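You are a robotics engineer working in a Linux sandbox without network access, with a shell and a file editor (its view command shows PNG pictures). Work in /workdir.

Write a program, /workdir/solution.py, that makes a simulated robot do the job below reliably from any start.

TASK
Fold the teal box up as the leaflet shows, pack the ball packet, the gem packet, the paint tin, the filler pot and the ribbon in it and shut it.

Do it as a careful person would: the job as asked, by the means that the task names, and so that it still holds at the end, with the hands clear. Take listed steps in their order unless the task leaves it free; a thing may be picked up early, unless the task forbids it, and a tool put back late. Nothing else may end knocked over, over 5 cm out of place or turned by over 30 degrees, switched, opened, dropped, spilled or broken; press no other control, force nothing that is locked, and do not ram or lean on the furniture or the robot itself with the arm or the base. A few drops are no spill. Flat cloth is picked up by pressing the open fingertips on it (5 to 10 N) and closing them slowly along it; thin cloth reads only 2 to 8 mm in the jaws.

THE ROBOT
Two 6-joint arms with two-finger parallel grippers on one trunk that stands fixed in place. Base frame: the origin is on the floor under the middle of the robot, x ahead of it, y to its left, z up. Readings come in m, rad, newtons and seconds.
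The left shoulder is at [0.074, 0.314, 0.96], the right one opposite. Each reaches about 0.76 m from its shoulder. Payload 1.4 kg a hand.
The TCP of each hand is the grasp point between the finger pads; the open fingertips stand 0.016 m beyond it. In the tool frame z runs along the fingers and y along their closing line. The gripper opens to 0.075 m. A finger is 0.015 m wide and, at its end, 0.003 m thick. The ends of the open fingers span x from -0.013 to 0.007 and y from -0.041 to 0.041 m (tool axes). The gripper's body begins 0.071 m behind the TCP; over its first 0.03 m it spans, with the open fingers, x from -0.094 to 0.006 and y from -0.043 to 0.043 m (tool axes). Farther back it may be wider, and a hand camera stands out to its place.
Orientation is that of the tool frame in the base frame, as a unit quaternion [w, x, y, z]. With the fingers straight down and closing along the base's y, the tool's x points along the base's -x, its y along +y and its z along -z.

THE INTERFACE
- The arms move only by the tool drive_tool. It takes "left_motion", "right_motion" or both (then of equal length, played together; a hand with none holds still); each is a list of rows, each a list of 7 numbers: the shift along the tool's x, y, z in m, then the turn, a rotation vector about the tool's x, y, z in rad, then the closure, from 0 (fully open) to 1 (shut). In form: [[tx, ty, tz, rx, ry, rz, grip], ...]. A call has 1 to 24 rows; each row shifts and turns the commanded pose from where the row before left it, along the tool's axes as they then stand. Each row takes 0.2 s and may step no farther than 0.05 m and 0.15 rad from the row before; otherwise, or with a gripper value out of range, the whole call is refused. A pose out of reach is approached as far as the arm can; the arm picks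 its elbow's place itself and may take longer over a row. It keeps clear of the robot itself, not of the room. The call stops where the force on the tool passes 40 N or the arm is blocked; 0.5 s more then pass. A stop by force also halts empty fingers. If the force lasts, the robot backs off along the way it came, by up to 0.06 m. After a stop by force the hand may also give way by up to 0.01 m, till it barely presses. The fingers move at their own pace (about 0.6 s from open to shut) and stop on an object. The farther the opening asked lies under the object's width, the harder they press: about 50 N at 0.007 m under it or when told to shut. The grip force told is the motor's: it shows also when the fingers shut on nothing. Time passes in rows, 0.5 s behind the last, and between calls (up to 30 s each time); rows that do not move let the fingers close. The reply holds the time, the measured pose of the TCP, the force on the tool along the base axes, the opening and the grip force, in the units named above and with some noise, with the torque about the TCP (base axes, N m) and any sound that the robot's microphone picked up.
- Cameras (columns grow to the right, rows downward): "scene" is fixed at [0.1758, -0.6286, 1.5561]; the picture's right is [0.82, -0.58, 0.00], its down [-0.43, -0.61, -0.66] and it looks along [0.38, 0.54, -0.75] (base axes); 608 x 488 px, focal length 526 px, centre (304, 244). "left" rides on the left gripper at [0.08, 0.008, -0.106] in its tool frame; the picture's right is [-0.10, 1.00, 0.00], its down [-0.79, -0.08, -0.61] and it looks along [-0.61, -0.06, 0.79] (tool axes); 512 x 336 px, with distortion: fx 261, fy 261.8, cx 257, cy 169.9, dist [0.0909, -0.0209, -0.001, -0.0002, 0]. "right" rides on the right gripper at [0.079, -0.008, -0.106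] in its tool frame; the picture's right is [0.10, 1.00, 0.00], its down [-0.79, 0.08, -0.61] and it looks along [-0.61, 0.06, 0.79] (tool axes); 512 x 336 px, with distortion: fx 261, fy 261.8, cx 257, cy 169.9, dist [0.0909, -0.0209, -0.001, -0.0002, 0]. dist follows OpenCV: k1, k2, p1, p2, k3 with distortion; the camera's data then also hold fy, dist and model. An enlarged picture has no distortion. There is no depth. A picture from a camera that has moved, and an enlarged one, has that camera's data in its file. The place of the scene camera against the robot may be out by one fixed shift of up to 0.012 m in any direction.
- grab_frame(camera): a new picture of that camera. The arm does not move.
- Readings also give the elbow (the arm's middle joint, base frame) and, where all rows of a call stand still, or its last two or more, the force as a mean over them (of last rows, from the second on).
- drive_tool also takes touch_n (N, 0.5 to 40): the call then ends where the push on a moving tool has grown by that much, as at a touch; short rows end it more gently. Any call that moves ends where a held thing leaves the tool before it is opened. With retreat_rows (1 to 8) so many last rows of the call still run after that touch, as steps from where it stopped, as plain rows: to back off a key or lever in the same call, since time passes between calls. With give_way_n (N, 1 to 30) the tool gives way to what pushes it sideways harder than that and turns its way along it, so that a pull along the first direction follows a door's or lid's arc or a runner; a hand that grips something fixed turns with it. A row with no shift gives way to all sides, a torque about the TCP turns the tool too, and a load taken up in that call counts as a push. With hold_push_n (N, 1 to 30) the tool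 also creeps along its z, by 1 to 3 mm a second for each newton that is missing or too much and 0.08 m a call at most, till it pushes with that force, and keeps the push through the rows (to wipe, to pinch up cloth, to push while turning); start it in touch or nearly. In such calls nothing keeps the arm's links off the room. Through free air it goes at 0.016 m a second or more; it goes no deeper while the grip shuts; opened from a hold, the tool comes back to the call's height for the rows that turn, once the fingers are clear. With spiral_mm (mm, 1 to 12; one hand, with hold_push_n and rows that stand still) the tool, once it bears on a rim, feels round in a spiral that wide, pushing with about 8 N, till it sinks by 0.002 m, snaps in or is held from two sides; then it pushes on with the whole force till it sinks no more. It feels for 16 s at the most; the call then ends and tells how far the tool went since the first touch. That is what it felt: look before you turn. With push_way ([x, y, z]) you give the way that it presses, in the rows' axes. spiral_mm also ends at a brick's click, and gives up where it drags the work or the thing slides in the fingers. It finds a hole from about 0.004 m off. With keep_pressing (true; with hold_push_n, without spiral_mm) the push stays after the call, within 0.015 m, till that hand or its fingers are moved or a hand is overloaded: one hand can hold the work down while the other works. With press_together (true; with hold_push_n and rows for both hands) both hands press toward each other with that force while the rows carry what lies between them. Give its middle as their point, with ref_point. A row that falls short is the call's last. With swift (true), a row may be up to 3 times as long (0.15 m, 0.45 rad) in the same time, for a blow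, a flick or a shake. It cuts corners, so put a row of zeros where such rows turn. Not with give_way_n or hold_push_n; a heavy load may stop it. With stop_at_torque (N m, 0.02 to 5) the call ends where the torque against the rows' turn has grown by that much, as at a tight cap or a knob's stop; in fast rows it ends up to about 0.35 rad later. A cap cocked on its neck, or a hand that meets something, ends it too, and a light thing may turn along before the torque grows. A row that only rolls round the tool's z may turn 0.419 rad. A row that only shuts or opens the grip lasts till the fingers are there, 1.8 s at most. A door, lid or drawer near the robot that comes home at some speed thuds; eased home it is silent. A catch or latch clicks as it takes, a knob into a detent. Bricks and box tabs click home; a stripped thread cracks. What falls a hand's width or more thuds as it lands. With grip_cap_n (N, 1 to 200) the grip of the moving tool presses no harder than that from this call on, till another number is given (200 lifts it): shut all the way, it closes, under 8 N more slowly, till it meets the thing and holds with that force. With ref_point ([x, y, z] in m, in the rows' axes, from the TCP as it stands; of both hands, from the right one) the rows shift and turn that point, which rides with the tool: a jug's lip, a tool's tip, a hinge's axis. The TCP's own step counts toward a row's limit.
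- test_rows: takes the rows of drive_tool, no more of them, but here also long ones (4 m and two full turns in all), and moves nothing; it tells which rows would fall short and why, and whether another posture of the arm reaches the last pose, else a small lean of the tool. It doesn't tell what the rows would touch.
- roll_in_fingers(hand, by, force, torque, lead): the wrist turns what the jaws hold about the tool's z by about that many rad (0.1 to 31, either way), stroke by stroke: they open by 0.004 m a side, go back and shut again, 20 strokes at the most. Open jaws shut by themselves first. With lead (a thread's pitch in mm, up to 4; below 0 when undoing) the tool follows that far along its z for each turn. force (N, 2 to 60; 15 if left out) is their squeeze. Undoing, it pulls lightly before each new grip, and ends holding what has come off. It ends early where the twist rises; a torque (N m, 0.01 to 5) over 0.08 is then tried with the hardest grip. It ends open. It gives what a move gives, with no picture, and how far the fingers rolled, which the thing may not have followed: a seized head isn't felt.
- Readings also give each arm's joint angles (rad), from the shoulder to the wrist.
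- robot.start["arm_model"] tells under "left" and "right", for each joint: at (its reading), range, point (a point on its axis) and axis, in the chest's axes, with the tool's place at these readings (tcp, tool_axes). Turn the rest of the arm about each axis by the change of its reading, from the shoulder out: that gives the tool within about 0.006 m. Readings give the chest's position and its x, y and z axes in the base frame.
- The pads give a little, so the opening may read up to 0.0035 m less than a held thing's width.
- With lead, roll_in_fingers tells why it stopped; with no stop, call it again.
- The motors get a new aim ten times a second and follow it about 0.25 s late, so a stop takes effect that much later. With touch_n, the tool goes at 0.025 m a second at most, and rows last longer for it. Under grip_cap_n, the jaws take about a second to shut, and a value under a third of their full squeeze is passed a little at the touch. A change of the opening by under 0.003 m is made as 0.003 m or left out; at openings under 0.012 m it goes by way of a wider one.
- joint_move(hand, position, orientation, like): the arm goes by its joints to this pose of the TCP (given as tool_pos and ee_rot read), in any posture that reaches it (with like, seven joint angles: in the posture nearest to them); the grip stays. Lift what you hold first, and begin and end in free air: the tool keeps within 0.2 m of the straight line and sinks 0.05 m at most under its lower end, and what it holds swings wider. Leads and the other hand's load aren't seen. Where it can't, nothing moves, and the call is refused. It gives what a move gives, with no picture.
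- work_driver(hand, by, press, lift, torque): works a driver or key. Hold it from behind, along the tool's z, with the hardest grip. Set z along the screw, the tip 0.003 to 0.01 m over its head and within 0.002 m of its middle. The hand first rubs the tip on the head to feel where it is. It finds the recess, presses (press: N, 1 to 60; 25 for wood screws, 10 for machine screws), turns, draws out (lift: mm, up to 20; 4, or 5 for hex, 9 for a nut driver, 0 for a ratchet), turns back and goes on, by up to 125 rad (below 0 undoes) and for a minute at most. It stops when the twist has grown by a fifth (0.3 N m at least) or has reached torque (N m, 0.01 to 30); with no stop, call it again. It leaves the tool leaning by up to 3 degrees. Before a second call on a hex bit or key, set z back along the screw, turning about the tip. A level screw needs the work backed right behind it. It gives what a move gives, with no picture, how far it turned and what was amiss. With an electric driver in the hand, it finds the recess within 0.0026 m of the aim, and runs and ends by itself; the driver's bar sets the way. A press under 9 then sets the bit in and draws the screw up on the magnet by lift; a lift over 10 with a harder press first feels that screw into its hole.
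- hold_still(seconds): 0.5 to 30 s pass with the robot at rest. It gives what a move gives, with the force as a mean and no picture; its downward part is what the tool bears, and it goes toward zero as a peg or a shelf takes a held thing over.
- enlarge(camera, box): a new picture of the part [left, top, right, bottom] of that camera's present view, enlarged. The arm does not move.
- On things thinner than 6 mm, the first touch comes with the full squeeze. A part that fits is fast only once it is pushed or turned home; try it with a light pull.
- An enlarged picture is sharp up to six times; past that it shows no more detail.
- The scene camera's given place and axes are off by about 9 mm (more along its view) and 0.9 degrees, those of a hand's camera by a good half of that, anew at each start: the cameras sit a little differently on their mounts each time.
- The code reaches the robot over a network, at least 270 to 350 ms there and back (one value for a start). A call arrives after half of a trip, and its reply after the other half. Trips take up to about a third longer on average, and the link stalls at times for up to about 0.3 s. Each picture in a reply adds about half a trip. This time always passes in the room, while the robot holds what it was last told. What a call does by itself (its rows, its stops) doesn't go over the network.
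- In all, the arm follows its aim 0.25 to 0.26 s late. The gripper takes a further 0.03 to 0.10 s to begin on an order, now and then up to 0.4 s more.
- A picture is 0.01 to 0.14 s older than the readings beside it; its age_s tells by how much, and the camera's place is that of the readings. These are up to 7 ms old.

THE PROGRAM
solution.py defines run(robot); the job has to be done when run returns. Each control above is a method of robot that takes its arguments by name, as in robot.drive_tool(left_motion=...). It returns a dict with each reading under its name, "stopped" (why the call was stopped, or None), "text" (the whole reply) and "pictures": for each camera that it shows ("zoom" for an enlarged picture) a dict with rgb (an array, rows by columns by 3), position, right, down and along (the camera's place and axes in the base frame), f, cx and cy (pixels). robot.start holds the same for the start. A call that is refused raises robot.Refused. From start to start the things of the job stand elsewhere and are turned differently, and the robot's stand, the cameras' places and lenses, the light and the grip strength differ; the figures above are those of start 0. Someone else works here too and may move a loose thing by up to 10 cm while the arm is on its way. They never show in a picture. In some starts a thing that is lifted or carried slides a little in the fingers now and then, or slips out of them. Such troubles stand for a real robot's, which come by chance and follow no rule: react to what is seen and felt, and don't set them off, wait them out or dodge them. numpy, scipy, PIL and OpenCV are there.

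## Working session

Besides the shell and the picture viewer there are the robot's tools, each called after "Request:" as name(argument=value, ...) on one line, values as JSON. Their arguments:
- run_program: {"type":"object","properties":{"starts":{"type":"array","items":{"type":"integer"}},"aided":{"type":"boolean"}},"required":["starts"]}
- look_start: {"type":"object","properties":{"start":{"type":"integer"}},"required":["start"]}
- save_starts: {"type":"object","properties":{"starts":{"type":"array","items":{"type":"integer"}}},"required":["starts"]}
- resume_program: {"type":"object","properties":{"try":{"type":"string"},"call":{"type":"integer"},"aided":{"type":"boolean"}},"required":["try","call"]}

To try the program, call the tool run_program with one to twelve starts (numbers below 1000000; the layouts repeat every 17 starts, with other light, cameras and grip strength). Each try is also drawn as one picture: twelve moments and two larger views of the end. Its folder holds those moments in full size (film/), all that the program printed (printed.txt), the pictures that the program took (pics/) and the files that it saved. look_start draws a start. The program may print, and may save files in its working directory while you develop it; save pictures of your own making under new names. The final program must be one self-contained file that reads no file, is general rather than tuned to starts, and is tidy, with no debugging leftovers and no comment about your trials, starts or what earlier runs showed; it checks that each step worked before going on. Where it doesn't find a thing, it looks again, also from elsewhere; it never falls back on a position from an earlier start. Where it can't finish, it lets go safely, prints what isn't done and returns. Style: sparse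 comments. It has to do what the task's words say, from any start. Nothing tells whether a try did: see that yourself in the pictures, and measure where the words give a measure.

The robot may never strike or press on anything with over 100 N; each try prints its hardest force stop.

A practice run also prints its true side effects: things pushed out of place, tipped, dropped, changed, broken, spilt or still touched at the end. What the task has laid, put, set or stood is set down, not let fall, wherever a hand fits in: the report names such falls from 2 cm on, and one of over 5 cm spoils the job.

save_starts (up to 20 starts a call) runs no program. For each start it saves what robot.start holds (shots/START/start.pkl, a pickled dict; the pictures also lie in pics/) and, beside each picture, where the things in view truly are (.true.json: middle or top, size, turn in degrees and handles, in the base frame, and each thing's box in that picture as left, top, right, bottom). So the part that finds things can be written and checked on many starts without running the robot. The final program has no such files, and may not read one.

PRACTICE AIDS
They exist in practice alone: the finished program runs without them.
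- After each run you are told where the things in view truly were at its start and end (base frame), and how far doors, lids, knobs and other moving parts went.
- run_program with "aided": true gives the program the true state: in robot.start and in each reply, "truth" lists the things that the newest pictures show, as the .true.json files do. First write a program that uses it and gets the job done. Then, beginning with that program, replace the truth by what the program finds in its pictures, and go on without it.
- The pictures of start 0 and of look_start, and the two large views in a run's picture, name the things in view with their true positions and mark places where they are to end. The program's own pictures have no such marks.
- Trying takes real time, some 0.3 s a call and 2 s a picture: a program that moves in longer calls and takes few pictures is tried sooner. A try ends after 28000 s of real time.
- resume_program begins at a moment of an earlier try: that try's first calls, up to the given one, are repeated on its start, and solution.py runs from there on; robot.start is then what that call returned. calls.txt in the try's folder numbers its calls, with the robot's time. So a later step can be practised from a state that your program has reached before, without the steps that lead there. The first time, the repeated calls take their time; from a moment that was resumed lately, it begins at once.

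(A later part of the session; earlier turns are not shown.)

```bash
cd /workdir && wc -l src/*.py && cat src/a_kin.py src/b_box.py src/d_arm.py
```

```text
  150 src/a_kin.py
  119 src/b_box.py
  248 src/c_see.py
  285 src/d_arm.py
  184 src/e_watch.py
  218 src/f_fold.py
  299 src/g_build.py
  315 src/h_pack.py
  159 src/i_shut.py
   48 src/j_run.py
 2025 total
import functools
import itertools
import re

import cv2
import numpy as np
from scipy.optimize import differential_evolution, least_squares
from scipy.spatial.transform import Rotation

X, Y, Z = np.eye(3)
RAD = np.pi / 180


def unit(v):
    v = np.asarray(v, float)
    return v / np.linalg.norm(v)


def rot(v):
    return cv2.Rodrigues(np.asarray(v, float))[0]


def rotvec(R):
    return Rotation.from_matrix(R).as_rotvec()


def frame(R=None, p=(0, 0, 0)):
    T = np.eye(4)
    if R is not None:
        T[:3, :3] = R
    T[:3, 3] = p
    return T


def inv(T):
    return frame(T[:3, :3].T, -T[:3, :3].T @ T[:3, 3])


def apply(T, p):
    return np.asarray(p, float) @ T[:3, :3].T + T[:3, 3]


def about(point, v):
    R = rot(v)
    return frame(R, point - R @ point)


def blend(A, B, s):
    R = A[:3, :3] @ rot(s * rotvec(A[:3, :3].T @ B[:3, :3]))
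    return frame(R, (1 - s) * A[:3, 3] + s * B[:3, 3])


def gap(A, B):
    return np.linalg.norm(A[:3, 3] - B[:3, 3]), np.linalg.norm(rotvec(A[:3, :3].T @ B[:3, :3]))


def aim(z, x):
    """Tool axes with the fingers along z and the camera side as near x as may be."""
    z = unit(z)
    x = unit(x - z * (z @ x))
    return np.column_stack([x, np.cross(z, x), z])


def heading(a):
    return np.array([np.cos(a), np.sin(a), 0.0])


def read_pose(reply, hand):
    w, x, y, z = reply[hand + "_ee_rot"]
    return frame(Rotation.from_quat([x, y, z, w]).as_matrix(), reply[hand + "_tool_pos"])


class Chain:
    """The six joints of one arm."""

    USED = [0, 1, 3, 4, 5, 6]
    MASSES = np.array([0, 1.4, 1.0, 0.47, 0.4, 0.7])

    def __init__(self, start, hand):
        model = start["arm_model"][hand]
        chest = np.array(start["chest position"])
        self.at = np.array(model["at"])[self.USED]
        self.range = np.array(model["range"])[self.USED]
        self.point = np.array(model["point"])[self.USED] + chest
        self.axis = np.array([unit(a) for a in np.array(model["axis"])[self.USED]])
        axes = np.array(model["tool_axes"])
        self.tool = frame(aim(axes[2], axes[0]), np.array(model["tcp"]) + chest)
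        p, a = self.point, self.axis
        wrist = p[5] + a[5] * ((p[4] - p[5]) @ a[5])
        self.wrist = apply(inv(self.tool), wrist)
        self.offset = np.linalg.norm((p[1] - p[0])[:2])
        self.links = [np.linalg.norm(v) for v in (p[2] - p[1], p[3] - p[2], wrist - p[3])]
        self.centres = [p[0], (p[1] + p[2]) / 2, (p[2] + p[3]) / 2, (p[3] + wrist) / 2, wrist,
                        apply(self.tool, [-0.04, 0, -0.09])]
        self.sign = np.array([a[0, 2], 1, 1, 1, -a[4] @ np.cross(a[1], unit(p[3] - wrist)),
                              a[5] @ self.tool[:3, 2]]).round()
        self.zero = np.zeros(6)
        self.zero = self.at - self.solve(self.tool)[0]
        self.range[2, 0] = self.zero[2] + 0.25

    def frames(self, q):
        T, out = np.eye(4), []
        for point, axis, turn in zip(self.point, self.axis, q - self.at):
            T = T @ about(point, axis * turn)
            out.append(T)
        return out

    def forward(self, q):
        return self.frames(q)[-1] @ self.tool

    def axes(self, frames):
        return (np.array([apply(T, p) for T, p in zip(frames, self.point)]),
                np.array([T[:3, :3] @ a for T, a in zip(frames, self.axis)]))

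    def torques(self, q, point, force):
        """What the joints have to give for a force at a point of the tool."""
        frames = self.frames(q)
        points, axes = self.axes(frames)
        return (axes * np.cross(apply(frames[-1] @ self.tool, point) - points, force)).sum(1)

    def weights(self, q):
        """What the joints have to give to carry the arm."""
        frames = self.frames(q)
        points, axes = self.axes(frames)
        centres = np.array([apply(T, c) for T, c in zip(frames, self.centres)])
        beyond = np.triu(np.ones((6, 6))) * self.MASSES
        return (axes * np.cross(beyond @ centres - beyond.sum(1)[:, None] * points, 9.81 * Z)).sum(1)

    def solve(self, T):
        """Joint angles, and where the elbow, the knuckle and the wrist then are."""
        wrist = apply(T, self.wrist)
        d = wrist - self.point[0]
        swing = np.arctan2(d[1], d[0])
        radial = heading(swing)
        normal = np.cross(Z, radial)
        z = T[:3, 2]
        u = unit(z - normal * (z @ normal))
        l1, l2, l3 = self.links
        shoulder = np.r_[self.point[0, :2], self.point[1, 2]] + self.offset * radial
        knuckle = wrist - l3 * u
        r, h = (knuckle - shoulder) @ radial, (knuckle - shoulder)[2]
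        c = (r * r + h * h - l1 * l1 - l2 * l2) / (2 * l1 * l2)
        bend = np.arccos(np.clip(c, -1, 1))
        rise = np.arctan2(h, r) + np.arctan2(l2 * np.sin(bend), l1 + l2 * np.cos(bend))
        pitch = rise - bend + np.pi / 2 - np.arctan2(u @ radial, -u[2])
        back = np.cross(normal, u)
        roll = np.arctan2(np.cross(back, T[:3, 0]) @ z, back @ T[:3, 0])
        q = self.zero + self.sign * [swing, -rise, bend, pitch, -np.arcsin(z @ normal), roll]
        elbow = shoulder + l1 * (np.cos(rise) * radial + np.sin(rise) * Z)
        return q, (elbow, knuckle, wrist)


TABLE = 0.740
CARD = 0.0028


def mirrored(points):
    return [(-x, y) for x, y in points[::-1]]


def build_panels():
    """name: (parent, hinge point, hinge axis, outline) in the flat blank; x to the far side, y to the front."""
    def whole(half):
        return half + mirrored(half)

    ear = [(84.8, 83.5), (133, 83.5), (133, 122.5), (123.2, 142.3), (84.8, 142.3)]
    wing = [(76.5, -295), (122.7, -276.2), (122.7, -193.5), (114, -176.3), (104.3, -162), (95.4, -152.1),
            (86, -146.3), (76.5, -145)]
    table = {
        "base": (None, (0, 0), X, whole([(81.5, -86.5), (81.5, 86.5)])),
        "front": ("base", (0, 86.5), X, whole([(83, 86.5), (83, 139.7)])),
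        "top": ("front", (0, 139.7), X, whole([(78.8, 139.7), (78.5, 146.5)])),
        "inner": ("top", (0, 146.5), X, whole([(78.5, 146.5), (75.5, 196.5)])),
        "back": ("base", (0, -86.5), -X, whole([(81.7, -139.7), (81.7, -86.5)])),
        "lid": ("back", (0, -139.7), -X, whole([(78.2, -302.4), (78.2, -139.7)])),
        "flap": ("lid", (0, -302.4), -X, whole([(60.7, -345.3), (72.5, -302.4)])),
    }
    for side, s in SIDES.items():
        flip = list if s > 0 else mirrored
        table[side] = ("base", (81.5 * s, 0), -s * Y, flip([(81.5, -83.5), (134.8, -83.5), (134.8, 83.5), (81.5, 83.5)]))
        table[side + " front ear"] = (side, (0, 83.5), X, flip(ear))
        table[side + " back ear"] = (side, (0, -83.5), -X, flip([(x, -y) for x, y in ear[::-1]]))
        table[side + " wing"] = ("lid", (76.5 * s, 0), -s * Y, flip(wing))
        table[side + " tab"] = ("inner", (0, 196.5), X, flip([(27, 196.5), (63, 196.5), (60, 199.5), (30, 199.5)]))
    return {name: (parent, np.r_[hinge, 0] / 1000, axis, np.array(outline) / 1000)
            for name, (parent, hinge, axis, outline) in table.items()}


def lineage(name):
    return [name] + lineage(PANELS[name][0]) if name else []


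def walls(outline):
    """Outward normals and offsets of a convex outline's edges."""
    d = np.roll(outline, -1, 0) - outline
    normal = np.c_[d[:, 1], -d[:, 0]] / np.linalg.norm(d, axis=1)[:, None]
    return normal, (normal * outline).sum(1)


def beyond(outline, points):
    normal, offset = walls(outline)
    return (points[..., :2] @ normal.T - offset).max(-1)


def build_rim(step=0.005):
    """Each panel as a slab of planes (flagged where they show teal), and points along the edges of its faces."""
    slabs, rows = [], []
    for i, (name, (parent, _, _, outline)) in enumerate(PANELS.items()):
        kin = [PANELS[n][3] for n in NAMES if n == parent or PANELS[n][0] == name]
        planes = [(0, 0, 1, CARD / 2, 1), (0, 0, -1, CARD / 2, 1)]
        for a, b, normal, offset in zip(outline, np.roll(outline, -1, 0), *walls(outline)):
            length = np.linalg.norm(b - a)
            count = max(1, int(length / step))
            points = a + np.outer((np.arange(count) + 0.5) / count, b - a)
            joined = np.min([beyond(k, points + 0.001 * normal) for k in kin], 0) < 0
            planes.append((*normal, 0, offset, joined.mean() > 0.6))
            rows += [(i, *p, z, *(b - a) / length, 0) for p in points for z in (CARD / 2, -CARD / 2) if length > 0.008]
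        slabs.append(np.array(planes, float))
    rows = np.array(rows)
    return slabs, rows[:, 0].astype(int), rows[:, 1:4], rows[:, 4:7]


SIDES = {"near": -1, "far": 1}
PANELS = build_panels()
NAMES = list(PANELS)
CREASES = [n for n in NAMES[1:] if not n.endswith("tab")]
SWINGS = np.array([[crease in lineage(name) for crease in CREASES] for name in NAMES])
SLABS, RIM_PANEL, RIM_AT, RIM_WAY = build_rim()
HULLS = [np.array([(*point, z) for a, b in zip(outline, np.roll(outline, -1, 0)) for point in np.linspace(a, b, 5)[1:]
                   for z in (CARD / 2, -CARD / 2)]) for *_, outline in PANELS.values()]


def lying(x, y, yaw):
    return frame(rot(Z * yaw), [x, y, TABLE + CARD / 2])


class Box:
    """Where the base lies and how far each crease is folded (degrees)."""

    def __init__(self, pose, fold=None):
        self.pose = pose
        self.fold = dict.fromkeys(NAMES[1:], 0.0) | (fold or {})
        self.frames = {"base": pose}
        for name in NAMES[1:]:
            parent, hinge, axis, _ = PANELS[name]
            self.frames[name] = self.frames[parent] @ about(hinge, axis * self.fold[name] * RAD)

    @property
    def spot(self):
        return self.pose[0, 3], self.pose[1, 3], np.arctan2(self.pose[1, 0], self.pose[0, 0])

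    def folded(self, fold):
        return Box(self.pose, self.fold | fold)

    def moved(self, pose):
        return Box(pose, self.fold)

    def hit(self, eye, rays):
        """How far along each ray the card is met, and whether it shows teal there."""
        depth, teal = np.full(len(rays), np.inf), np.zeros(len(rays), bool)
        for name, planes in zip(NAMES, SLABS):
            back = inv(self.frames[name])
            slope = rays @ (planes[:, :3] @ back[:3, :3]).T + 1e-12
            t = (planes[:, 3] - planes[:, :3] @ apply(back, eye)) / slope
            entries = np.where(slope < 0, t, -np.inf)
            enter = entries.max(1)
            met = (enter < np.where(slope > 0, t, np.inf).min(1)) & (enter > 0) & (enter < depth)
            depth[met], teal[met] = enter[met], planes[entries[met].argmax(1), 4] > 0
        return depth, teal


OPENING = 0.075
TIP = np.array([-0.003, 0, 0.016])
NO_FORCE = np.zeros(3)


class Trouble(Exception):
    pass


def tool(z, cam, point, at=TIP):
    """The pose with the fingers along z, the camera towards cam and the tool's point at on this point."""
    R = aim(z, cam)
    return frame(R, point - R @ at)


def raised(pose, height):
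    return frame(None, Z * height) @ pose


def backed(pose, distance):
    return pose @ frame(None, -Z * distance)


def hand_hull(width):
    """Points on the fingers, the gripper's body and the camera, with the jaws this wide."""
    fingers = [(x, side * (500 * width + y), 16 - d) for d in range(0, 72, 7) for x in np.linspace(-13 - 0.93 * d, 7, 5)
               for y in (0, 3 + 0.325 * d) for side in (-1, 1)]
    body = itertools.product(np.linspace(-94, 6, 6), (-43, 0, 43), [-71])
    camera = itertools.product((60, 97), (-20, 20), (-93, -118))
    return np.array([*fingers, *body, *camera]) / 1000


class Hand:
    """One arm: what it was told, where it is meant to be, and how its readings differ from the truth."""

    # joint offsets, base shift, camera shift and turn, give of the big and the small joints under weight
    PRIOR = np.r_[0, -0.03, np.zeros(13), 0.1 * RAD, 0.7 * RAD]
    SPREAD = np.r_[0.02, 0.04, 0.04, 0.08, 0.04, 0.03, [0.015] * 3, 0.004, 0.004, 0.007, [0.007] * 3, 0.04 * RAD, 0.3 * RAD]
    SOFTNESS = 1 / np.repeat([80, 10], 3)
    FLEX = np.repeat([0.06, 0.42], 3) * RAD
    # balls that stand for the hand
    BALLS = np.array([(0, 0, 0, 24), (-12, 0, -35, 17), (-50, 0, -50, 17), (-12, 35, -85, 15), (-12, -35, -85, 15),
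                      (-75, 35, -85, 15), (-75, -35, -85, 15), (-44, 0, -125, 32), (80, 0, -106, 15)]) / 1000

    def __init__(self, start, name):
        self.name = name
        self.chain = Chain(start, name)
        self.mount = inv(read_pose(start, name)) @ View(start["pictures"][name]).read
        self.errors = self.PRIOR.copy()
        self.width, self.at, self.cap = OPENING, TIP, 200
        self.note(start)
        self.yield_to_stop()
        self.adrift = False

    def note(self, reply):
        self.read = read_pose(reply, self.name)
        self.opening, self.squeeze = reply[self.name + "_gripper_width"], reply[self.name + "_gripper_force"]

    def yield_to_stop(self):
        self.told, self.force, self.trim, self.adrift = self.read, NO_FORCE, np.zeros(6), True
        self.want = self.true(self.chain.solve(self.read)[0])

    def bend(self, q, errors):
        return errors[:6] - np.repeat(errors[15:], 3) * self.chain.weights(q)

    def true(self, q, errors=None):
        errors = self.errors if errors is None else errors
        return frame(None, errors[6:9]) @ self.chain.forward(q + self.bend(q, errors))

    def joints(self, pose):
        """What the motors read when the hand truly has this pose."""
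        q = self.chain.solve(frame(None, -self.errors[6:9]) @ pose)[0]
        return q - self.bend(q - self.bend(q, self.errors), self.errors)

    def lens(self, errors):
        return self.mount @ frame(rot(errors[12:15]), errors[9:12])

    def camera(self, view, errors=None):
        errors = self.errors if errors is None else errors
        q = self.chain.solve(view.read @ inv(self.mount))[0]
        return self.true(q, errors) @ self.lens(errors)

    def order(self, pose, force=NO_FORCE, at=TIP):
        """The joint angles to command so that the soft arm has this pose and pushes with this force."""
        q = self.joints(pose)
        if not force.any():
            return q
        lead = self.chain.torques(q, at, force) * (self.SOFTNESS + self.FLEX)
        shift, turn = gap(self.chain.forward(q), self.chain.forward(q + lead))
        return q + lead / max(1, shift / 0.082, turn / 0.26)

    @property
    def pose(self):
        q = self.chain.solve(self.read)[0]
        return self.true(q - self.FLEX * self.chain.torques(q, self.at, self.force))

    def ease(self, pose, force=NO_FORCE, at=TIP):
        """How far this pose keeps from the joints' ends, the table, the trunk and the other arm; below 0 it can't be had."""
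        height = (apply(pose, self.BALLS[3:, :3])[:, 2] - self.BALLS[3:, 3]).min() - TABLE - 0.01
        return min(3 * height, *(self.room(self.order(pose, f, at)) for f in ((force, NO_FORCE) if force.any() else (force,))))

    def lifted(self, pose, height):
        """The pose raised, and drawn in as far as the arm's length asks for."""
        pose = raised(pose, max(0, height))
        inward = frame(None, 0.005 * unit((self.chain.point[0] - pose[:3, 3]) * [1, 1, 0]))
        for _ in range(30):
            if self.joints(pose)[2] > self.chain.range[2, 0] + 0.04:
                break
            pose = inward @ pose
        return pose

    def balls(self, pose):
        elbow, knuckle, wrist = self.chain.solve(pose)[1]
        centres = np.vstack([apply(pose, self.BALLS[:, :3]), wrist, knuckle, (elbow + 3 * knuckle) / 4])
        return np.c_[centres, np.r_[self.BALLS[:, 3], 0.05, 0.04, 0.05]]

    def room(self, q):
        balls = self.balls(self.chain.forward(q))
        plate = np.hypot(np.maximum(balls[:, 0] - 0.175, 0), np.maximum(np.abs(balls[:, 2] - 0.858) - 0.038, 0))
        other = (np.linalg.norm(balls[:, None, :3] - self.others[:, :3], axis=2) - self.others[:, 3]).min(1)
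        room = (np.minimum(plate, other) - balls[:, 3]).min()
        return min((q - self.chain.range[:, 0]).min(), (self.chain.range[:, 1] - q).min(), 3 * room)

    def easiest(self, options, poses, enough=0.07):
        """The first option whose poses are all had with ease, else the one that comes nearest to that."""
        best, most = None, -np.inf
        for option in options:
            ease = min(self.ease(*p) if isinstance(p, tuple) else self.ease(p) for p in poses(option))
            if ease > most:
                best, most = option, ease
            if ease > enough:
                break
        return best

    def calibrate(self, sightings, spot, leeway):
        """Fits the errors to views of the box at rest; gives the box's spot and each view's misfit in m."""
        seen = [(view, inv(view.pose) @ fit.box.pose, fit.covariance[:6, :6]) for view, fit in sightings]
        seen = [(view, T, np.linalg.inv(np.linalg.cholesky(4 * C + np.diag(np.repeat([0.0005, 0.002], 3) ** 2))))
                for view, T, C in seen]
        prior, spread = np.r_[self.PRIOR, spot], np.r_[self.SPREAD, leeway, leeway, 5 * leeway]

        def misses(p):
            box = lying(*p[-3:])
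            poses = [self.camera(view, p[:-3]) @ T for view, T, _ in seen]
            return [np.r_[T[:3, 3] - box[:3, 3], rotvec(T[:3, :3] @ box[:3, :3].T)] for T in poses]

        def residuals(p):
            return np.concatenate([W @ miss for miss, (_, _, W) in zip(misses(p), seen)] + [(p - prior) / spread])

        p = least_squares(residuals, np.r_[self.errors, spot], loss="soft_l1", f_scale=2, x_scale=spread, ftol=1e-3).x
        self.errors = p[:-3]
        self.want = self.true(self.chain.solve(self.told)[0])
        return p[-3:], np.linalg.norm(np.array(misses(p))[:, :3], axis=1)


class Rig:
    """Moves the hands by true poses."""

    def __init__(self, robot):
        self.robot = robot
        self.left, self.right = self.hands = [Hand(robot.start, name) for name in ("left", "right")]
        self.clicks = 0
        self.note(robot.start)

    def note(self, reply):
        for hand in self.hands:
            hand.note(reply)
        for hand, other in (self.hands, self.hands[::-1]):
            hand.others = other.balls(other.read)
        self.clicks += sum(line.count("click") for line in reply.get("text", "").split("\n") if line.startswith("heard"))
        return reply

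    def wait(self, seconds):
        self.note(self.robot.hold_still(seconds=seconds))

    def view(self, hand):
        view = View(self.robot.grab_frame(camera=hand.name)["pictures"][hand.name])
        hull = hand_hull(hand.opening + 0.001)
        fingers, body = hull[hull[:, 2] > -0.06], hull[hull[:, 2] == -0.071]
        parts = fingers[fingers[:, 1] > 0], fingers[fingers[:, 1] < 0], np.r_[body, body - 0.035 * Z]
        view.pose = hand.lens(hand.errors)
        view.hide(parts)
        view.pose = hand.camera(view)
        return view

    def play(self, hand, steps, cap=200):
        """Drives through joint angles and openings. A card's edge that slips off a finger is no reason to stop."""
        for _ in range(50):
            rows, reached, told = [], [], hand.told
            for index, (q, width) in enumerate(steps):
                pose = hand.chain.forward(np.clip(q, *(hand.chain.range + [0.005, -0.005]).T))
                shift, turn = gap(told, pose)
                count = int(max(shift / 0.048, turn / 0.145)) + 1
                for way in [blend(told, pose, (i + 1) / count) for i in range(count)]:
                    step, told = inv(told) @ way, way
                    rows.append([*step[:3, 3].tolist(), *rotvec(step[:3, :3]).tolist(),
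                                 float(np.clip(1 - width / OPENING, 0, 1))])
                    reached.append((index, way))
            reply = self.note(self.robot.drive_tool(**{hand.name + "_motion": rows[:24]}, grip_cap_n=min(cap, hand.cap)))
            stop = reply["stopped"]
            short = re.search(r"row (\d+): ([^;]*); short by (\S+) m and ([\d.]+) rad", reply["text"])
            if stop:
                self.recover(hand, stop)
                steps = steps[reached[int(re.search(r"row (\d+)", stop)[1]) - 1][0]:]
            elif short:
                if float(short[3]) > 0.008 or float(short[4]) > 0.15:
                    hand.yield_to_stop()
                    raise Trouble(short[2])
                hand.told, hand.adrift = hand.read, True
                steps = steps[reached[int(short[1]) - 1][0] + 1:]
                if not steps:
                    return
            elif len(rows) > 24:
                hand.told, steps = reached[23][1], steps[reached[24][0]:]
            else:
                hand.told = told
                return
        raise Trouble("the arm keeps being stopped")

    def recover(self, hand, stop):
        """A stop takes the push off both hands; one that was holding the work takes it up again."""
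        other = self.left if hand is self.right else self.right
        for each in self.hands:
            each.told, each.adrift = each.read, True
        if other.name + " hand" in stop:
            other.yield_to_stop()
        elif other.force.any():
            self.move(other, other.want, force=other.force, at=other.at)
        if "left the tool" not in stop:
            hand.yield_to_stop()
            raise Trouble(stop)

    def move(self, hand, poses, width=None, force=NO_FORCE, at=TIP, speed=0.15, turn=0.7, settle=0, cap=200):
        """Goes straight from pose to pose; settle is how often the arm's lag is then made up for."""
        poses = poses if isinstance(poses, list) else [poses]
        widths = width if isinstance(width, list) else [hand.width if width is None else width] * len(poses)
        steps = []
        for pose, hand.width in zip(poses, widths):
            shift, angle = gap(hand.want, pose)
            count = int(max(5 * shift / speed, 5 * angle / turn, np.linalg.norm(force - hand.force) / 4)) + 1
            for s in np.arange(1, count + 1) / count:
                q = hand.order(hand.lifted(blend(hand.want, pose, s), 0), (1 - s) * hand.force + s * force, at)
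                steps.append((q + hand.trim, hand.width))
            hand.want, hand.force, hand.at = pose, force, at
        self.play(hand, steps, cap)
        for _ in range(settle):
            if np.linalg.norm(apply(hand.pose, at) - apply(hand.want, at)) < 0.001:
                break
            lag = hand.joints(hand.want) - hand.joints(hand.pose)
            hand.trim = np.clip(hand.trim + 0.8 * lag, -0.03, 0.03)
            self.play(hand, [(hand.order(hand.want, force, at) + hand.trim, hand.width)], cap)

    def grip(self, hand, width, cap=200):
        self.move(hand, [hand.want] * 3, width, hand.force, hand.at, cap=cap)

    def travel(self, hand, pose, width=None, over=0.0):
        """Goes by the joints through free air, on a long way with the fingertips at the height over; they close last."""
        way = [hand.want, pose]
        shift, turn = gap(*way)
        if shift > 0.05 or turn > 0.5:
            way[1:1] = [hand.lifted(T, over - apply(T, TIP)[2]) for T in way]
        if hand.adrift:
            self.anchor(hand)
        low, high = (hand.chain.range + [0.01, -0.01]).T
        way = [np.clip(hand.joints(T), low, high) for T in way]
        width = hand.width if width is None else width
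        steps = []
        for a, b in zip(way, way[1:]):
            hand.width = width if b is way[-1] else max(width, hand.width)
            count = int(np.abs(b - a) @ [0.5, 0.5, 0.4, 0.25, 0.2, 0.05] / 0.06 + np.abs(b - a).max() / 0.16) + 1
            steps += [(q, hand.width) for q in np.linspace(a, b, count + 1)[1:]]
        hand.want, hand.force, hand.trim = hand.true(way[-1]), NO_FORCE, np.zeros(6)
        self.play(hand, steps)

    def anchor(self, hand):
        """After a stop the commanded pose is known only roughly; a move by the joints sets it anew."""
        pose = hand.read
        x, y, z, w = Rotation.from_matrix(pose[:3, :3]).as_quat().tolist()
        try:
            self.note(self.robot.joint_move(hand=hand.name, position=pose[:3, 3].tolist(), orientation=[w, x, y, z]))
        except self.robot.Refused:
            return
        hand.told, hand.adrift = pose, False
```

```bash
cd /workdir && cat src/e_watch.py src/f_fold.py
```

```text
class Ground:
    """Where the table is free, by the votes of several views."""

    CELL = 0.005
    XS, YS = np.arange(0.15, 0.75, CELL), np.arange(-0.7, 0.4, CELL)

    def __init__(self, views):
        points = np.stack(np.broadcast_arrays(self.XS[:, None], self.YS, TABLE), -1)
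        red, _, blue = np.moveaxis([view.rgb for view in views], -1, 0)
        warmth = (red - blue).clip(0) / np.sqrt(red + 10)
        flat = (warmth > 0.55 * np.percentile(warmth, 96)) | (np.array([view.teal for view in views]) > 0.15)
        past_fingers = cv2.erode(np.float32(np.sum(flat, 0) > 1), np.ones((7, 7)))
        seen = free = 0
        for view, mask in zip(views, flat):
            uv = view.project(points)
            steep = (view.eye[2] - TABLE) / np.linalg.norm(points - view.eye, axis=-1)
            vote = steep ** 8 * view.holds(uv) * sample(past_fingers, uv)
            seen, free = seen + vote, free + vote * sample(np.float32(mask), uv)
        self.blocked = cv2.medianBlur(np.float32(free < 0.55 * seen), 3)
        off_table = self.blocked[:, (self.YS > -0.45) & (self.YS < -0.08)].mean(1) > 0.25
        self.edge = self.XS[off_table & (self.XS < 0.42)].max(initial=0.15) + self.CELL / 2
        self.blocked[self.XS < self.edge + 0.015] = 0

    def spot(self, ideal, support, parts):
        """The spot nearest to the ideal one that is support behind the table's edge and has these rectangles free."""
        def cost(spot):
            x, y = self.XS - spot[0], self.YS - spot[1]
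            hits = sum(self.blocked[(x > x0) & (x < x1)][:, (y > y0) & (y < y1)].sum() for x0, x1, y0, y1 in parts)
            overhang = max(0, self.edge + support - spot[0])
            return 0.01 * hits + 30 * overhang + np.hypot(2 * (spot[0] - ideal[0]), spot[1] - ideal[1])

        shifts = itertools.product(np.arange(-0.04, 0.061, self.CELL), np.arange(-0.2, 0.001, self.CELL))
        return (*min((np.add(ideal, shift) for shift in shifts), key=cost), 0.0)


class Watch(Rig):
    """Keeps track of the box."""

    PARKS = {"left": (0.29, 0.48, 0.96), "right": (0.29, -0.48, 0.96)}
    # fingertips (x; y from the box's middle; height), the camera's side, and where the fingers point
    STUDIES = {
        "right": [(0.34, -0.02, 0.19, 180, 0.1, 0), (0.40, 0.03, 0.16, 250, 0, 0.2), (0.33, 0.08, 0.15, 215, 0.2, 0.4),
                  (0.45, 0.04, 0.13, 170, 0.45, 0), (0.40, 0.04, 0.11, 125, 0, -0.1), (0.38, -0.12, 0.17, 95, 0.1, -0.2),
                  (0.32, -0.13, 0.11, 150, -0.2, -0.2), (0.44, -0.18, 0.12, 190, 0.3, -0.3),
                  (0.36, -0.22, 0.12, 230, -0.3, 0), (0.44, -0.16, 0.15, 275, 0.3, 0.1),
                  (0.35, -0.05, 0.11, 265, -0.35, 0.1), (0.32, -0.06, 0.12, 185, 0, 0.5)],
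        "left": [(0.40, 0.24, 0.19, 90, 0.1, -0.35), (0.33, 0.16, 0.16, 130, 0.1, -0.1), (0.45, 0.20, 0.13, 60, 0, -0.3),
                 (0.42, 0.12, 0.12, 175, 0.3, -0.5), (0.32, 0.10, 0.13, 200, 0, -0.2), (0.34, 0.02, 0.15, 160, 0.3, -0.4),
                 (0.40, 0.06, 0.12, 100, 0.35, -0.3), (0.36, 0.24, 0.12, 105, -0.25, -0.1), (0.31, 0.17, 0.11, 170, -0.2, 0),
                 (0.44, 0.28, 0.13, 70, -0.1, -0.6)],
    }

    def __init__(self, robot):
        super().__init__(robot)
        self.box = Box(lying(0.43, -0.25, 0))
        # the range of each crease that has moved unseen, and other states that the box may have sprung to
        self.unsure, self.rivals = {}, []
        self.ground = self.scene_pose = self.home = None

    def scene(self):
        view = View(self.robot.grab_frame(camera="scene")["pictures"]["scene"])
        view.pose = view.read if self.scene_pose is None else self.scene_pose
        return view

    def clear_height(self):
        """A height that clears the box, wherever its unsure creases stand."""
        ranges = itertools.product(*(np.linspace(low, high, 4) for low, high in self.unsure.values()))
        boxes = [self.box.folded(dict(zip(self.unsure, angles))) for angles in ranges]
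        top = max(apply(T, corners)[:, 2].max() for box in boxes for T, corners in zip(box.frames.values(), HULLS))
        return max(TABLE + 0.085, top + (0.02 if self.unsure else 0.035))

    def go(self, hand, pose, width=None, over=None):
        self.travel(hand, pose, width, over or self.clear_height())

    def park(self, hand, over=None):
        pose = tool(-Z, -X, np.array(self.PARKS[hand.name]))
        if gap(pose, hand.want)[0] > 0.01:
            self.go(hand, pose, OPENING, over)

    def levelled(self):
        return self.box.moved(lying(*self.box.spot))

    def look(self, hand):
        """Takes the box's state from this hand's camera, if the picture settles it."""
        view = self.view(hand)
        states = [({}, self.unsure), *self.rivals]
        tried = [(find_box(self.levelled().folded(fold), view, unsure), unsure) for fold, unsure in states]
        enough = max(fit.merit for fit, _ in tried) - 20
        fits = [fit for fit, unsure in tried if fit.good and fit.merit > enough and all(map(fit.shows, unsure))]
        if fits:
            self.box, self.unsure, self.rivals = max(fits, key=lambda fit: fit.merit).box, {}, []
        return bool(fits)

    def glance(self):
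        """Takes the box's rough place from the scene camera."""
        play = LYING * [1, 1, 8, 1, 1, 1]
        fit = find_box(self.levelled(), self.scene(), self.unsure, play, 0.25, 0.8)
        if fit.count > 60 and fit.share > 0.5:
            self.box = self.box.moved(lying(*fit.box.spot))

    def search(self, hand):
        """Looks at the box from several sides until it is seen."""
        for _ in range(2):
            crease = next(reversed(self.unsure), "base")
            middle = apply(self.box.frames[crease], np.r_[PANELS[crease][3].mean(0), 0])
            middle = np.r_[(2 * middle[:2] + self.box.pose[:2, 3]) / 3, self.clear_height() + 0.04]
            for lean, distance in ((0.15, 0.07), (0.4, 0.14)):
                poses = [tool(-Z - lean * side, side, middle + distance * side) for side in map(heading, np.arange(8) * np.pi / 4)]
                poses = [T for T in poses if hand.ease(T) > 0.03 and T[0, 3] < self.box.spot[0] + 0.08]
                for pose in sorted(poses, key=lambda T: gap(T, hand.want)[1]):
                    self.go(hand, pose, 0)
                    if self.look(hand):
                        return
            self.glance()
        raise Trouble("the box can't be made out")

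    def see(self, hand):
        if not self.look(hand):
            self.search(hand)

    def lies_at(self, spot, leeway=0.012):
        shift, turn = gap(self.box.pose, lying(*spot))
        return shift < leeway and turn < 6 * leeway

    def hover(self, hand, pose, width, over=None):
        """Goes to a pose that is a function of the box, and makes sure from there that the box is where it was."""
        for _ in range(5):
            if self.home and not self.lies_at(self.home, 0.03):
                raise Trouble("the box has been moved")
            aimed = pose()
            self.go(hand, aimed, width, over)
            if not self.look(hand):
                before = None if self.unsure else self.box.pose
                self.search(hand)
                if before is not None and gap(before, self.box.pose)[0] < 0.005:
                    self.go(hand, pose(), width, over)
                    return
            elif gap(aimed, pose())[0] < 0.015:
                return
        raise Trouble("the box doesn't stay in its place")

    def study(self, hand, leeway):
        """Learns the arm's errors from many views of the box; leeway is how well its place is known."""
        views, sightings, spot = [], [], self.box.spot
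        for x, y, z, cam, *lean in self.STUDIES[hand.name]:
            point = np.array([x, spot[1] + y, TABLE + z])
            out = unit((point - hand.chain.point[0]) * [1, 1, 0])
            poses = [tool([*lean, -1] + 0.12 * k * out, heading(cam * RAD), point - 0.025 * k * out) for k in range(4)]
            pose = hand.easiest(poses, lambda pose: [pose], 0.03)
            if hand.ease(pose) < 0.03:
                continue
            self.go(hand, pose, OPENING)
            views.append(self.view(hand))
            fit = find_box(self.box, views[-1], None, LOOSE, reaches=(40, 30, 20, 12, 8, 5, 3, 2, 2))
            if fit.good and fit.count > 75:
                sightings.append((views[-1], fit))
                if len(sightings) in (1, 4):
                    self.box = self.box.moved(lying(*hand.calibrate(sightings, spot, leeway)[0]))
        if len(sightings) < 6:
            raise Trouble("too few views show the box")
        spot, misses = hand.calibrate(sightings, spot, leeway)
        self.box = self.box.moved(lying(*spot))
        if np.sort(misses)[-2] > 0.008:
            hand.errors = hand.PRIOR.copy()
            hand.yield_to_stop()
            raise Trouble("the views of the box disagree")
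        for view in views:
            view.pose = hand.camera(view)
        return views

    def survey(self):
        self.park(self.left)
        self.glance()
        views = self.study(self.right, 0.03)
        for x, y, lean in ((0.37, 0.04, 0), (0.48, 0, 0.25), (0.47, -0.15, 0.2), (0.36, -0.3, -0.2)):
            self.go(self.right, tool([lean, 0, -1], -X, np.array([x, y, TABLE + 0.19])))
            views.append(self.view(self.right))
        self.ground = Ground(views)
        view = self.scene()
        fit = find_box(self.box, view, None, LOOSE * [0.4, 0.4, 0.4, 0.1, 0.1, 0.1])
        if fit.good:
            self.scene_pose = self.box.pose @ inv(fit.box.pose) @ view.pose


class Pinch:
    """Jaws that stand across a crease: one finger beside it, the other at the free panel's edge.

    A flat panel is rolled up a little by its edge, a half-raised one is hoisted into the jaws and turned,
    and a standing one is pushed over while its edge slides up the pad."""

    def __init__(self, box, crease, along, cam, goal=150):
        _, hinge, self.axis, outline = PANELS[crease]
        self.box, self.cam, self.goal = box, cam, goal * RAD
        self.out = np.cross(Z, self.axis)
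        self.hinge = hinge + np.abs(self.axis) * along
        self.length = (outline @ self.out[:2]).max() - hinge @ self.out
        self.start = max(0, box.fold[crease]) * RAD
        sliding = self.start > 52 * RAD and goal > 130 and crease != "far"
        self.way = "roll" if self.start < 12 * RAD else "slide" if sliding else "hoist"
        span = self.length * np.cos(self.start) + CARD / 2 * np.sin(self.start)
        self.inset = {"roll": 0.003, "hoist": 0.005, "slide": min(0.044, 0.071 - span)}[self.way]
        self.force = box.pose[:3, :3] @ {"roll": -24 * Z - 3 * self.out, "hoist": -7 * Z, "slide": -21 * Z}[self.way]
        self.upright = -4 * RAD if self.way == "roll" else 0
        self.wide = min(OPENING, self.inset + span + 0.006)
        self.side = -np.sign(np.cross(-Z, cam) @ self.out)

    def at(self, width):
        return TIP + Y * self.side * width / 2

    def pose(self, lean, width, height=0.0, sprung=0.0):
        """sprung is the share of its own slope that the lid still has."""
        point = self.hinge - self.inset * self.out + Z * CARD / 2
        if point[1] < PANELS["back"][1][1]:
            point = apply(about(PANELS["back"][1], -X * sprung * self.box.fold["back"] * RAD), point)
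        point[2] += height + 0.003 * max(0, np.sin(lean))
        return self.box.pose @ tool(np.sin(lean) * self.out - np.cos(lean) * Z, self.cam, point, self.at(width))

    def width(self, angle, lean):
        c, d, rest = CARD / 2, self.inset, angle - lean
        if rest < np.pi / 2:
            return self.length * np.cos(rest) + c * np.sin(rest) + d * np.cos(lean) - c * np.sin(lean)
        return (c + d * np.sin(angle) + c * np.cos(angle)) / np.sin(rest)

    def stroke(self, most):
        """Leans and openings that push a standing panel over."""
        goal = min(self.goal, np.arccos(np.clip((0.004 - self.inset * np.cos(most)) / self.length, -1, 1)) + most)
        angles = np.linspace(self.start, goal, 2 + int((goal - self.start) / (3 * RAD)))
        leans = np.clip((angles - max(self.start, 60 * RAD)) / 2.2, 0, most)
        return [(lean, self.width(angle, lean)) for angle, lean in zip(angles, leans)]

    def hoisted(self, angle):
        """Pose and opening of jaws that have the panel at this angle, its edge stuck to one pad."""
        depth = min(self.length * np.sin(self.start) - CARD / 2, self.length / 2)
        a = min(angle, np.pi / 2)
        width = (depth * np.cos(a) + CARD) / np.sin(a)
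        across = self.length * np.cos(a) + CARD / 2 * np.sin(a) - width / 2
        height = self.length * np.sin(max(self.start, min(a - 8 * RAD, 60 * RAD))) - depth
        point = self.hinge + across * self.out + Z * height
        return self.box.pose @ about(self.hinge, self.axis * (angle - a)) @ tool(-Z, self.cam, point), width

    def key_poses(self, lean):
        last = (self.hoisted((90 + lean) * RAD)[0] if self.way == "hoist"
                else (self.pose(lean * RAD, 0.06), self.force, self.at(0.06)))
        return [self.pose(0, OPENING, 0.08, 1), (self.pose(0, self.wide), self.force, self.at(self.wide)), last]


class Folder(Watch):
    """Folds single panels."""

    def __init__(self, robot):
        super().__init__(robot)
        self.held, self.lean = None, 0

    def seize(self):
        self.grip(self.right, 0)
        if not 0.0003 < self.right.opening < 0.006:
            raise Trouble("the card isn't in the fingers")

    def let_go(self, width=0.03, back=0.045):
        self.grip(self.right, width)
        self.move(self.right, backed(self.right.want, back))
        self.drop_hold()

    def drop_hold(self):
        if self.held and not self.locked:
            self.box = self.box.folded(self.held[1])
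        self.held = None

    @property
    def locked(self):
        return self.clicks >= 2

    def turn(self, pose, start, goal, rest):
        """Holds a seized panel bent for a while, and lets it back before letting go."""
        self.move(self.right, [pose(angle) for angle in np.linspace(start, goal, 16)], speed=0.08)
        self.wait(7)
        self.move(self.right, [pose(angle) for angle in np.linspace(goal, rest, 8)], speed=0.08)

    def roll(self, p, most):
        hand, lean = self.right, p.upright
        width = p.width(p.start, lean)
        self.move(hand, [p.pose(lean, width)] * 6, width - 0.008, p.force, p.at(width), cap=8)
        for _ in range(5):
            width = hand.opening
            self.move(hand, [p.pose(lean, width)] * 3, width - 0.004, p.force, p.at(width))
            if hand.squeeze > 14:
                break
        self.move(hand, [p.pose(most / 2, width), p.pose(most, width)], None, p.force, p.at(width), turn=0.35)
        self.wait(6)
        self.release(p, most)

    def push_over(self, p, most):
        stroke = p.stroke(most)
        for part in (stroke[i:i + 12] for i in range(0, len(stroke), 12)):
            self.move(self.right, [p.pose(*way) for way in part], [width - 0.001 for _, width in part], p.force,
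                      p.at(part[-1][1]), turn=0.15)
        self.wait(7)
        self.release(p, stroke[-1][0])

    def release(self, p, lean):
        widths = list(np.linspace(self.right.opening, OPENING, 5))
        self.move(self.right, [p.pose(lean, width) for width in widths], widths, 0.6 * p.force, self.right.at)
        self.move(self.right, [p.pose(lean, OPENING, 0.003), p.pose(0, OPENING, 0.006)])

    def hoist(self, p, most):
        angles = np.arctan(1 / np.linspace(1 / np.tan(p.start), 0.05, 12))
        low, high = ([p.hoisted(angle) for angle in part] for part in (angles[angles < 0.7], angles[angles >= 0.7]))
        if low:
            self.move(self.right, [pose for pose, _ in low], [width for _, width in low], p.force, speed=0.025)
        self.move(self.right, [pose for pose, _ in high], 0, 0.5 * p.force, speed=0.015, cap=15)
        self.move(self.right, self.right.want, cap=15)
        self.seize()
        self.turn(lambda angle: p.hoisted(angle * RAD)[0], 90, min(p.goal / RAD, 90 + most / RAD), 85)
        self.grip(self.right, 0.04)

    def pinch(self, p):
        hand, lean = self.right, p.upright
        most = hand.easiest(range(57 if p.way == "hoist" else 36, 20, -3), p.key_poses, 0.035) * RAD
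        slopes = np.linspace(1, 0, 5) if p.box.fold["back"] > 3 else [0]
        self.move(hand, p.pose(lean, p.wide, 0.058 if p.start > 0.2 else 0.03, slopes[0]), p.wide, settle=1)
        self.move(hand, [p.pose(lean, p.wide, 0.004, s) for s in slopes], speed=0.08, settle=2)
        self.move(hand, p.pose(lean, p.wide, -0.004), speed=0.03)
        try:
            self.move(hand, p.pose(lean, p.wide), force=p.force, at=p.at(p.wide))
            {"roll": self.roll, "hoist": self.hoist, "slide": self.push_over}[p.way](p, most)
        except Trouble as trouble:
            print(f"A pinch is broken off: {trouble}")
            self.move(hand, [raised(hand.want, 0.004)] * 3, min(OPENING, hand.opening + 0.03))
        shifts = [p.pose(0, 0, 0, s)[:3, 3] - p.pose(0, 0)[:3, 3] for s in slopes[::-1]]
        self.move(hand, [frame(None, shift) @ hand.want for shift in shifts], speed=0.08)
        self.move(hand, [raised(hand.want, 0.03), p.pose(0, OPENING, 0.08, 1)], [hand.width, OPENING])

    def crease(self, name, site, least, wanted=0):
        """Bends a crease till it stays at the least angle, once more if it is short of the wanted one."""
        def plan():
            return Pinch(self.box, name, *site)

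        for _ in range(12):
            self.hover(self.right, lambda: plan().pose(0, OPENING, 0.08, 1), OPENING)
            angle = self.box.fold[name]
            if angle >= max(least, wanted):
                return
            wanted *= angle < least
            self.unsure = {"back": (0, 36)} if self.box.fold["back"] > 3 and "back" in lineage(name) else {}
            self.unsure[name] = max(-4, angle - 15), 110
            self.pinch(plan())
        raise Trouble(f"the {name} panel doesn't stay up")

    def side_site(self, sides):
        options = [(side, (along, cam)) for along in (0, -0.04) for side in sides for cam in (-Y, Y)]
        return self.right.easiest(options, lambda o: Pinch(self.box, o[0], *o[1]).key_poses(33), 0.15)

    def side_grip(self, side, along, tilt, cam, angle=None):
        """The pose in the box's frame of a hand that holds a side wall by its faces."""
        s = SIDES[side]
        grip = tool([-s * np.cos(tilt * RAD), np.sin(tilt * RAD), 0], cam, np.array([s * 0.1095, along, 0]))
        return Box(np.eye(4), {side: self.box.fold[side] if angle is None else angle}).frames[side] @ grip

    def take_side(self, grips, *poses):
        """Seizes a side wall in the easiest of these ways, given the poses that the box is to have."""
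        def key_poses(how):
            grip = self.side_grip(*how, 89)
            return [backed(self.box.pose @ grip, 0.05)] + [T @ grip for T in (self.box.pose, *poses)]

        side, *how = self.right.easiest(list(itertools.product(*grips)), key_poses, 0.1)
        self.hover(self.right, lambda: backed(self.box.pose @ self.side_grip(side, *how), 0.05), 0.036)
        self.move(self.right, self.box.pose @ self.side_grip(side, *how), settle=1)
        self.seize()
        self.held = self.side_grip(side, *how, 89), {side: self.box.fold[side]}
        self.box = self.box.folded({side: 89})
        self.carry(np.eye(4))

    def carry(self, *tilts, speed=0.06):
        """Moves the box in the right hand through these poses, given in the frame in which it lies."""
        self.move(self.right, [self.box.pose @ T @ self.held[0] for T in tilts], speed=speed, turn=5 * speed, settle=1)

    def slide(self, spot):
        self.box, self.home = self.box.moved(lying(*spot)), None
        self.carry(np.eye(4))

    def bring(self, spot, sides=tuple(SIDES)):
        """Slides the box to a spot by a side wall that stands."""
        self.home = None
        for _ in range(4):
            if self.lies_at(spot):
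                self.home = spot
                return
            self.park(self.left)
            self.take_side([sides, (0, -0.04), (0, 20), (-Y, Y)], lying(*spot), raised(lying(*spot), 0.05))
            self.slide(spot)
            self.let_go()
            self.see(self.right)
        raise Trouble("the box can't be brought to a free spot")

    def flat_spot(self, support=0.045):
        return self.ground.spot((0.40, -0.17), support, [(-0.14, 0.147, -0.15, 0.15), (-0.09, 0.09, 0.15, 0.22),
                                                         (-0.06, 0.13, 0.22, 0.27), (-0.13, 0.135, -0.35, -0.15)])

    def tray_spot(self, support=0.06):
        return self.ground.spot((0.39, -0.03), support, [(-0.095, 0.105, -0.15, 0.15), (-0.13, 0.135, -0.35, -0.15)])
```

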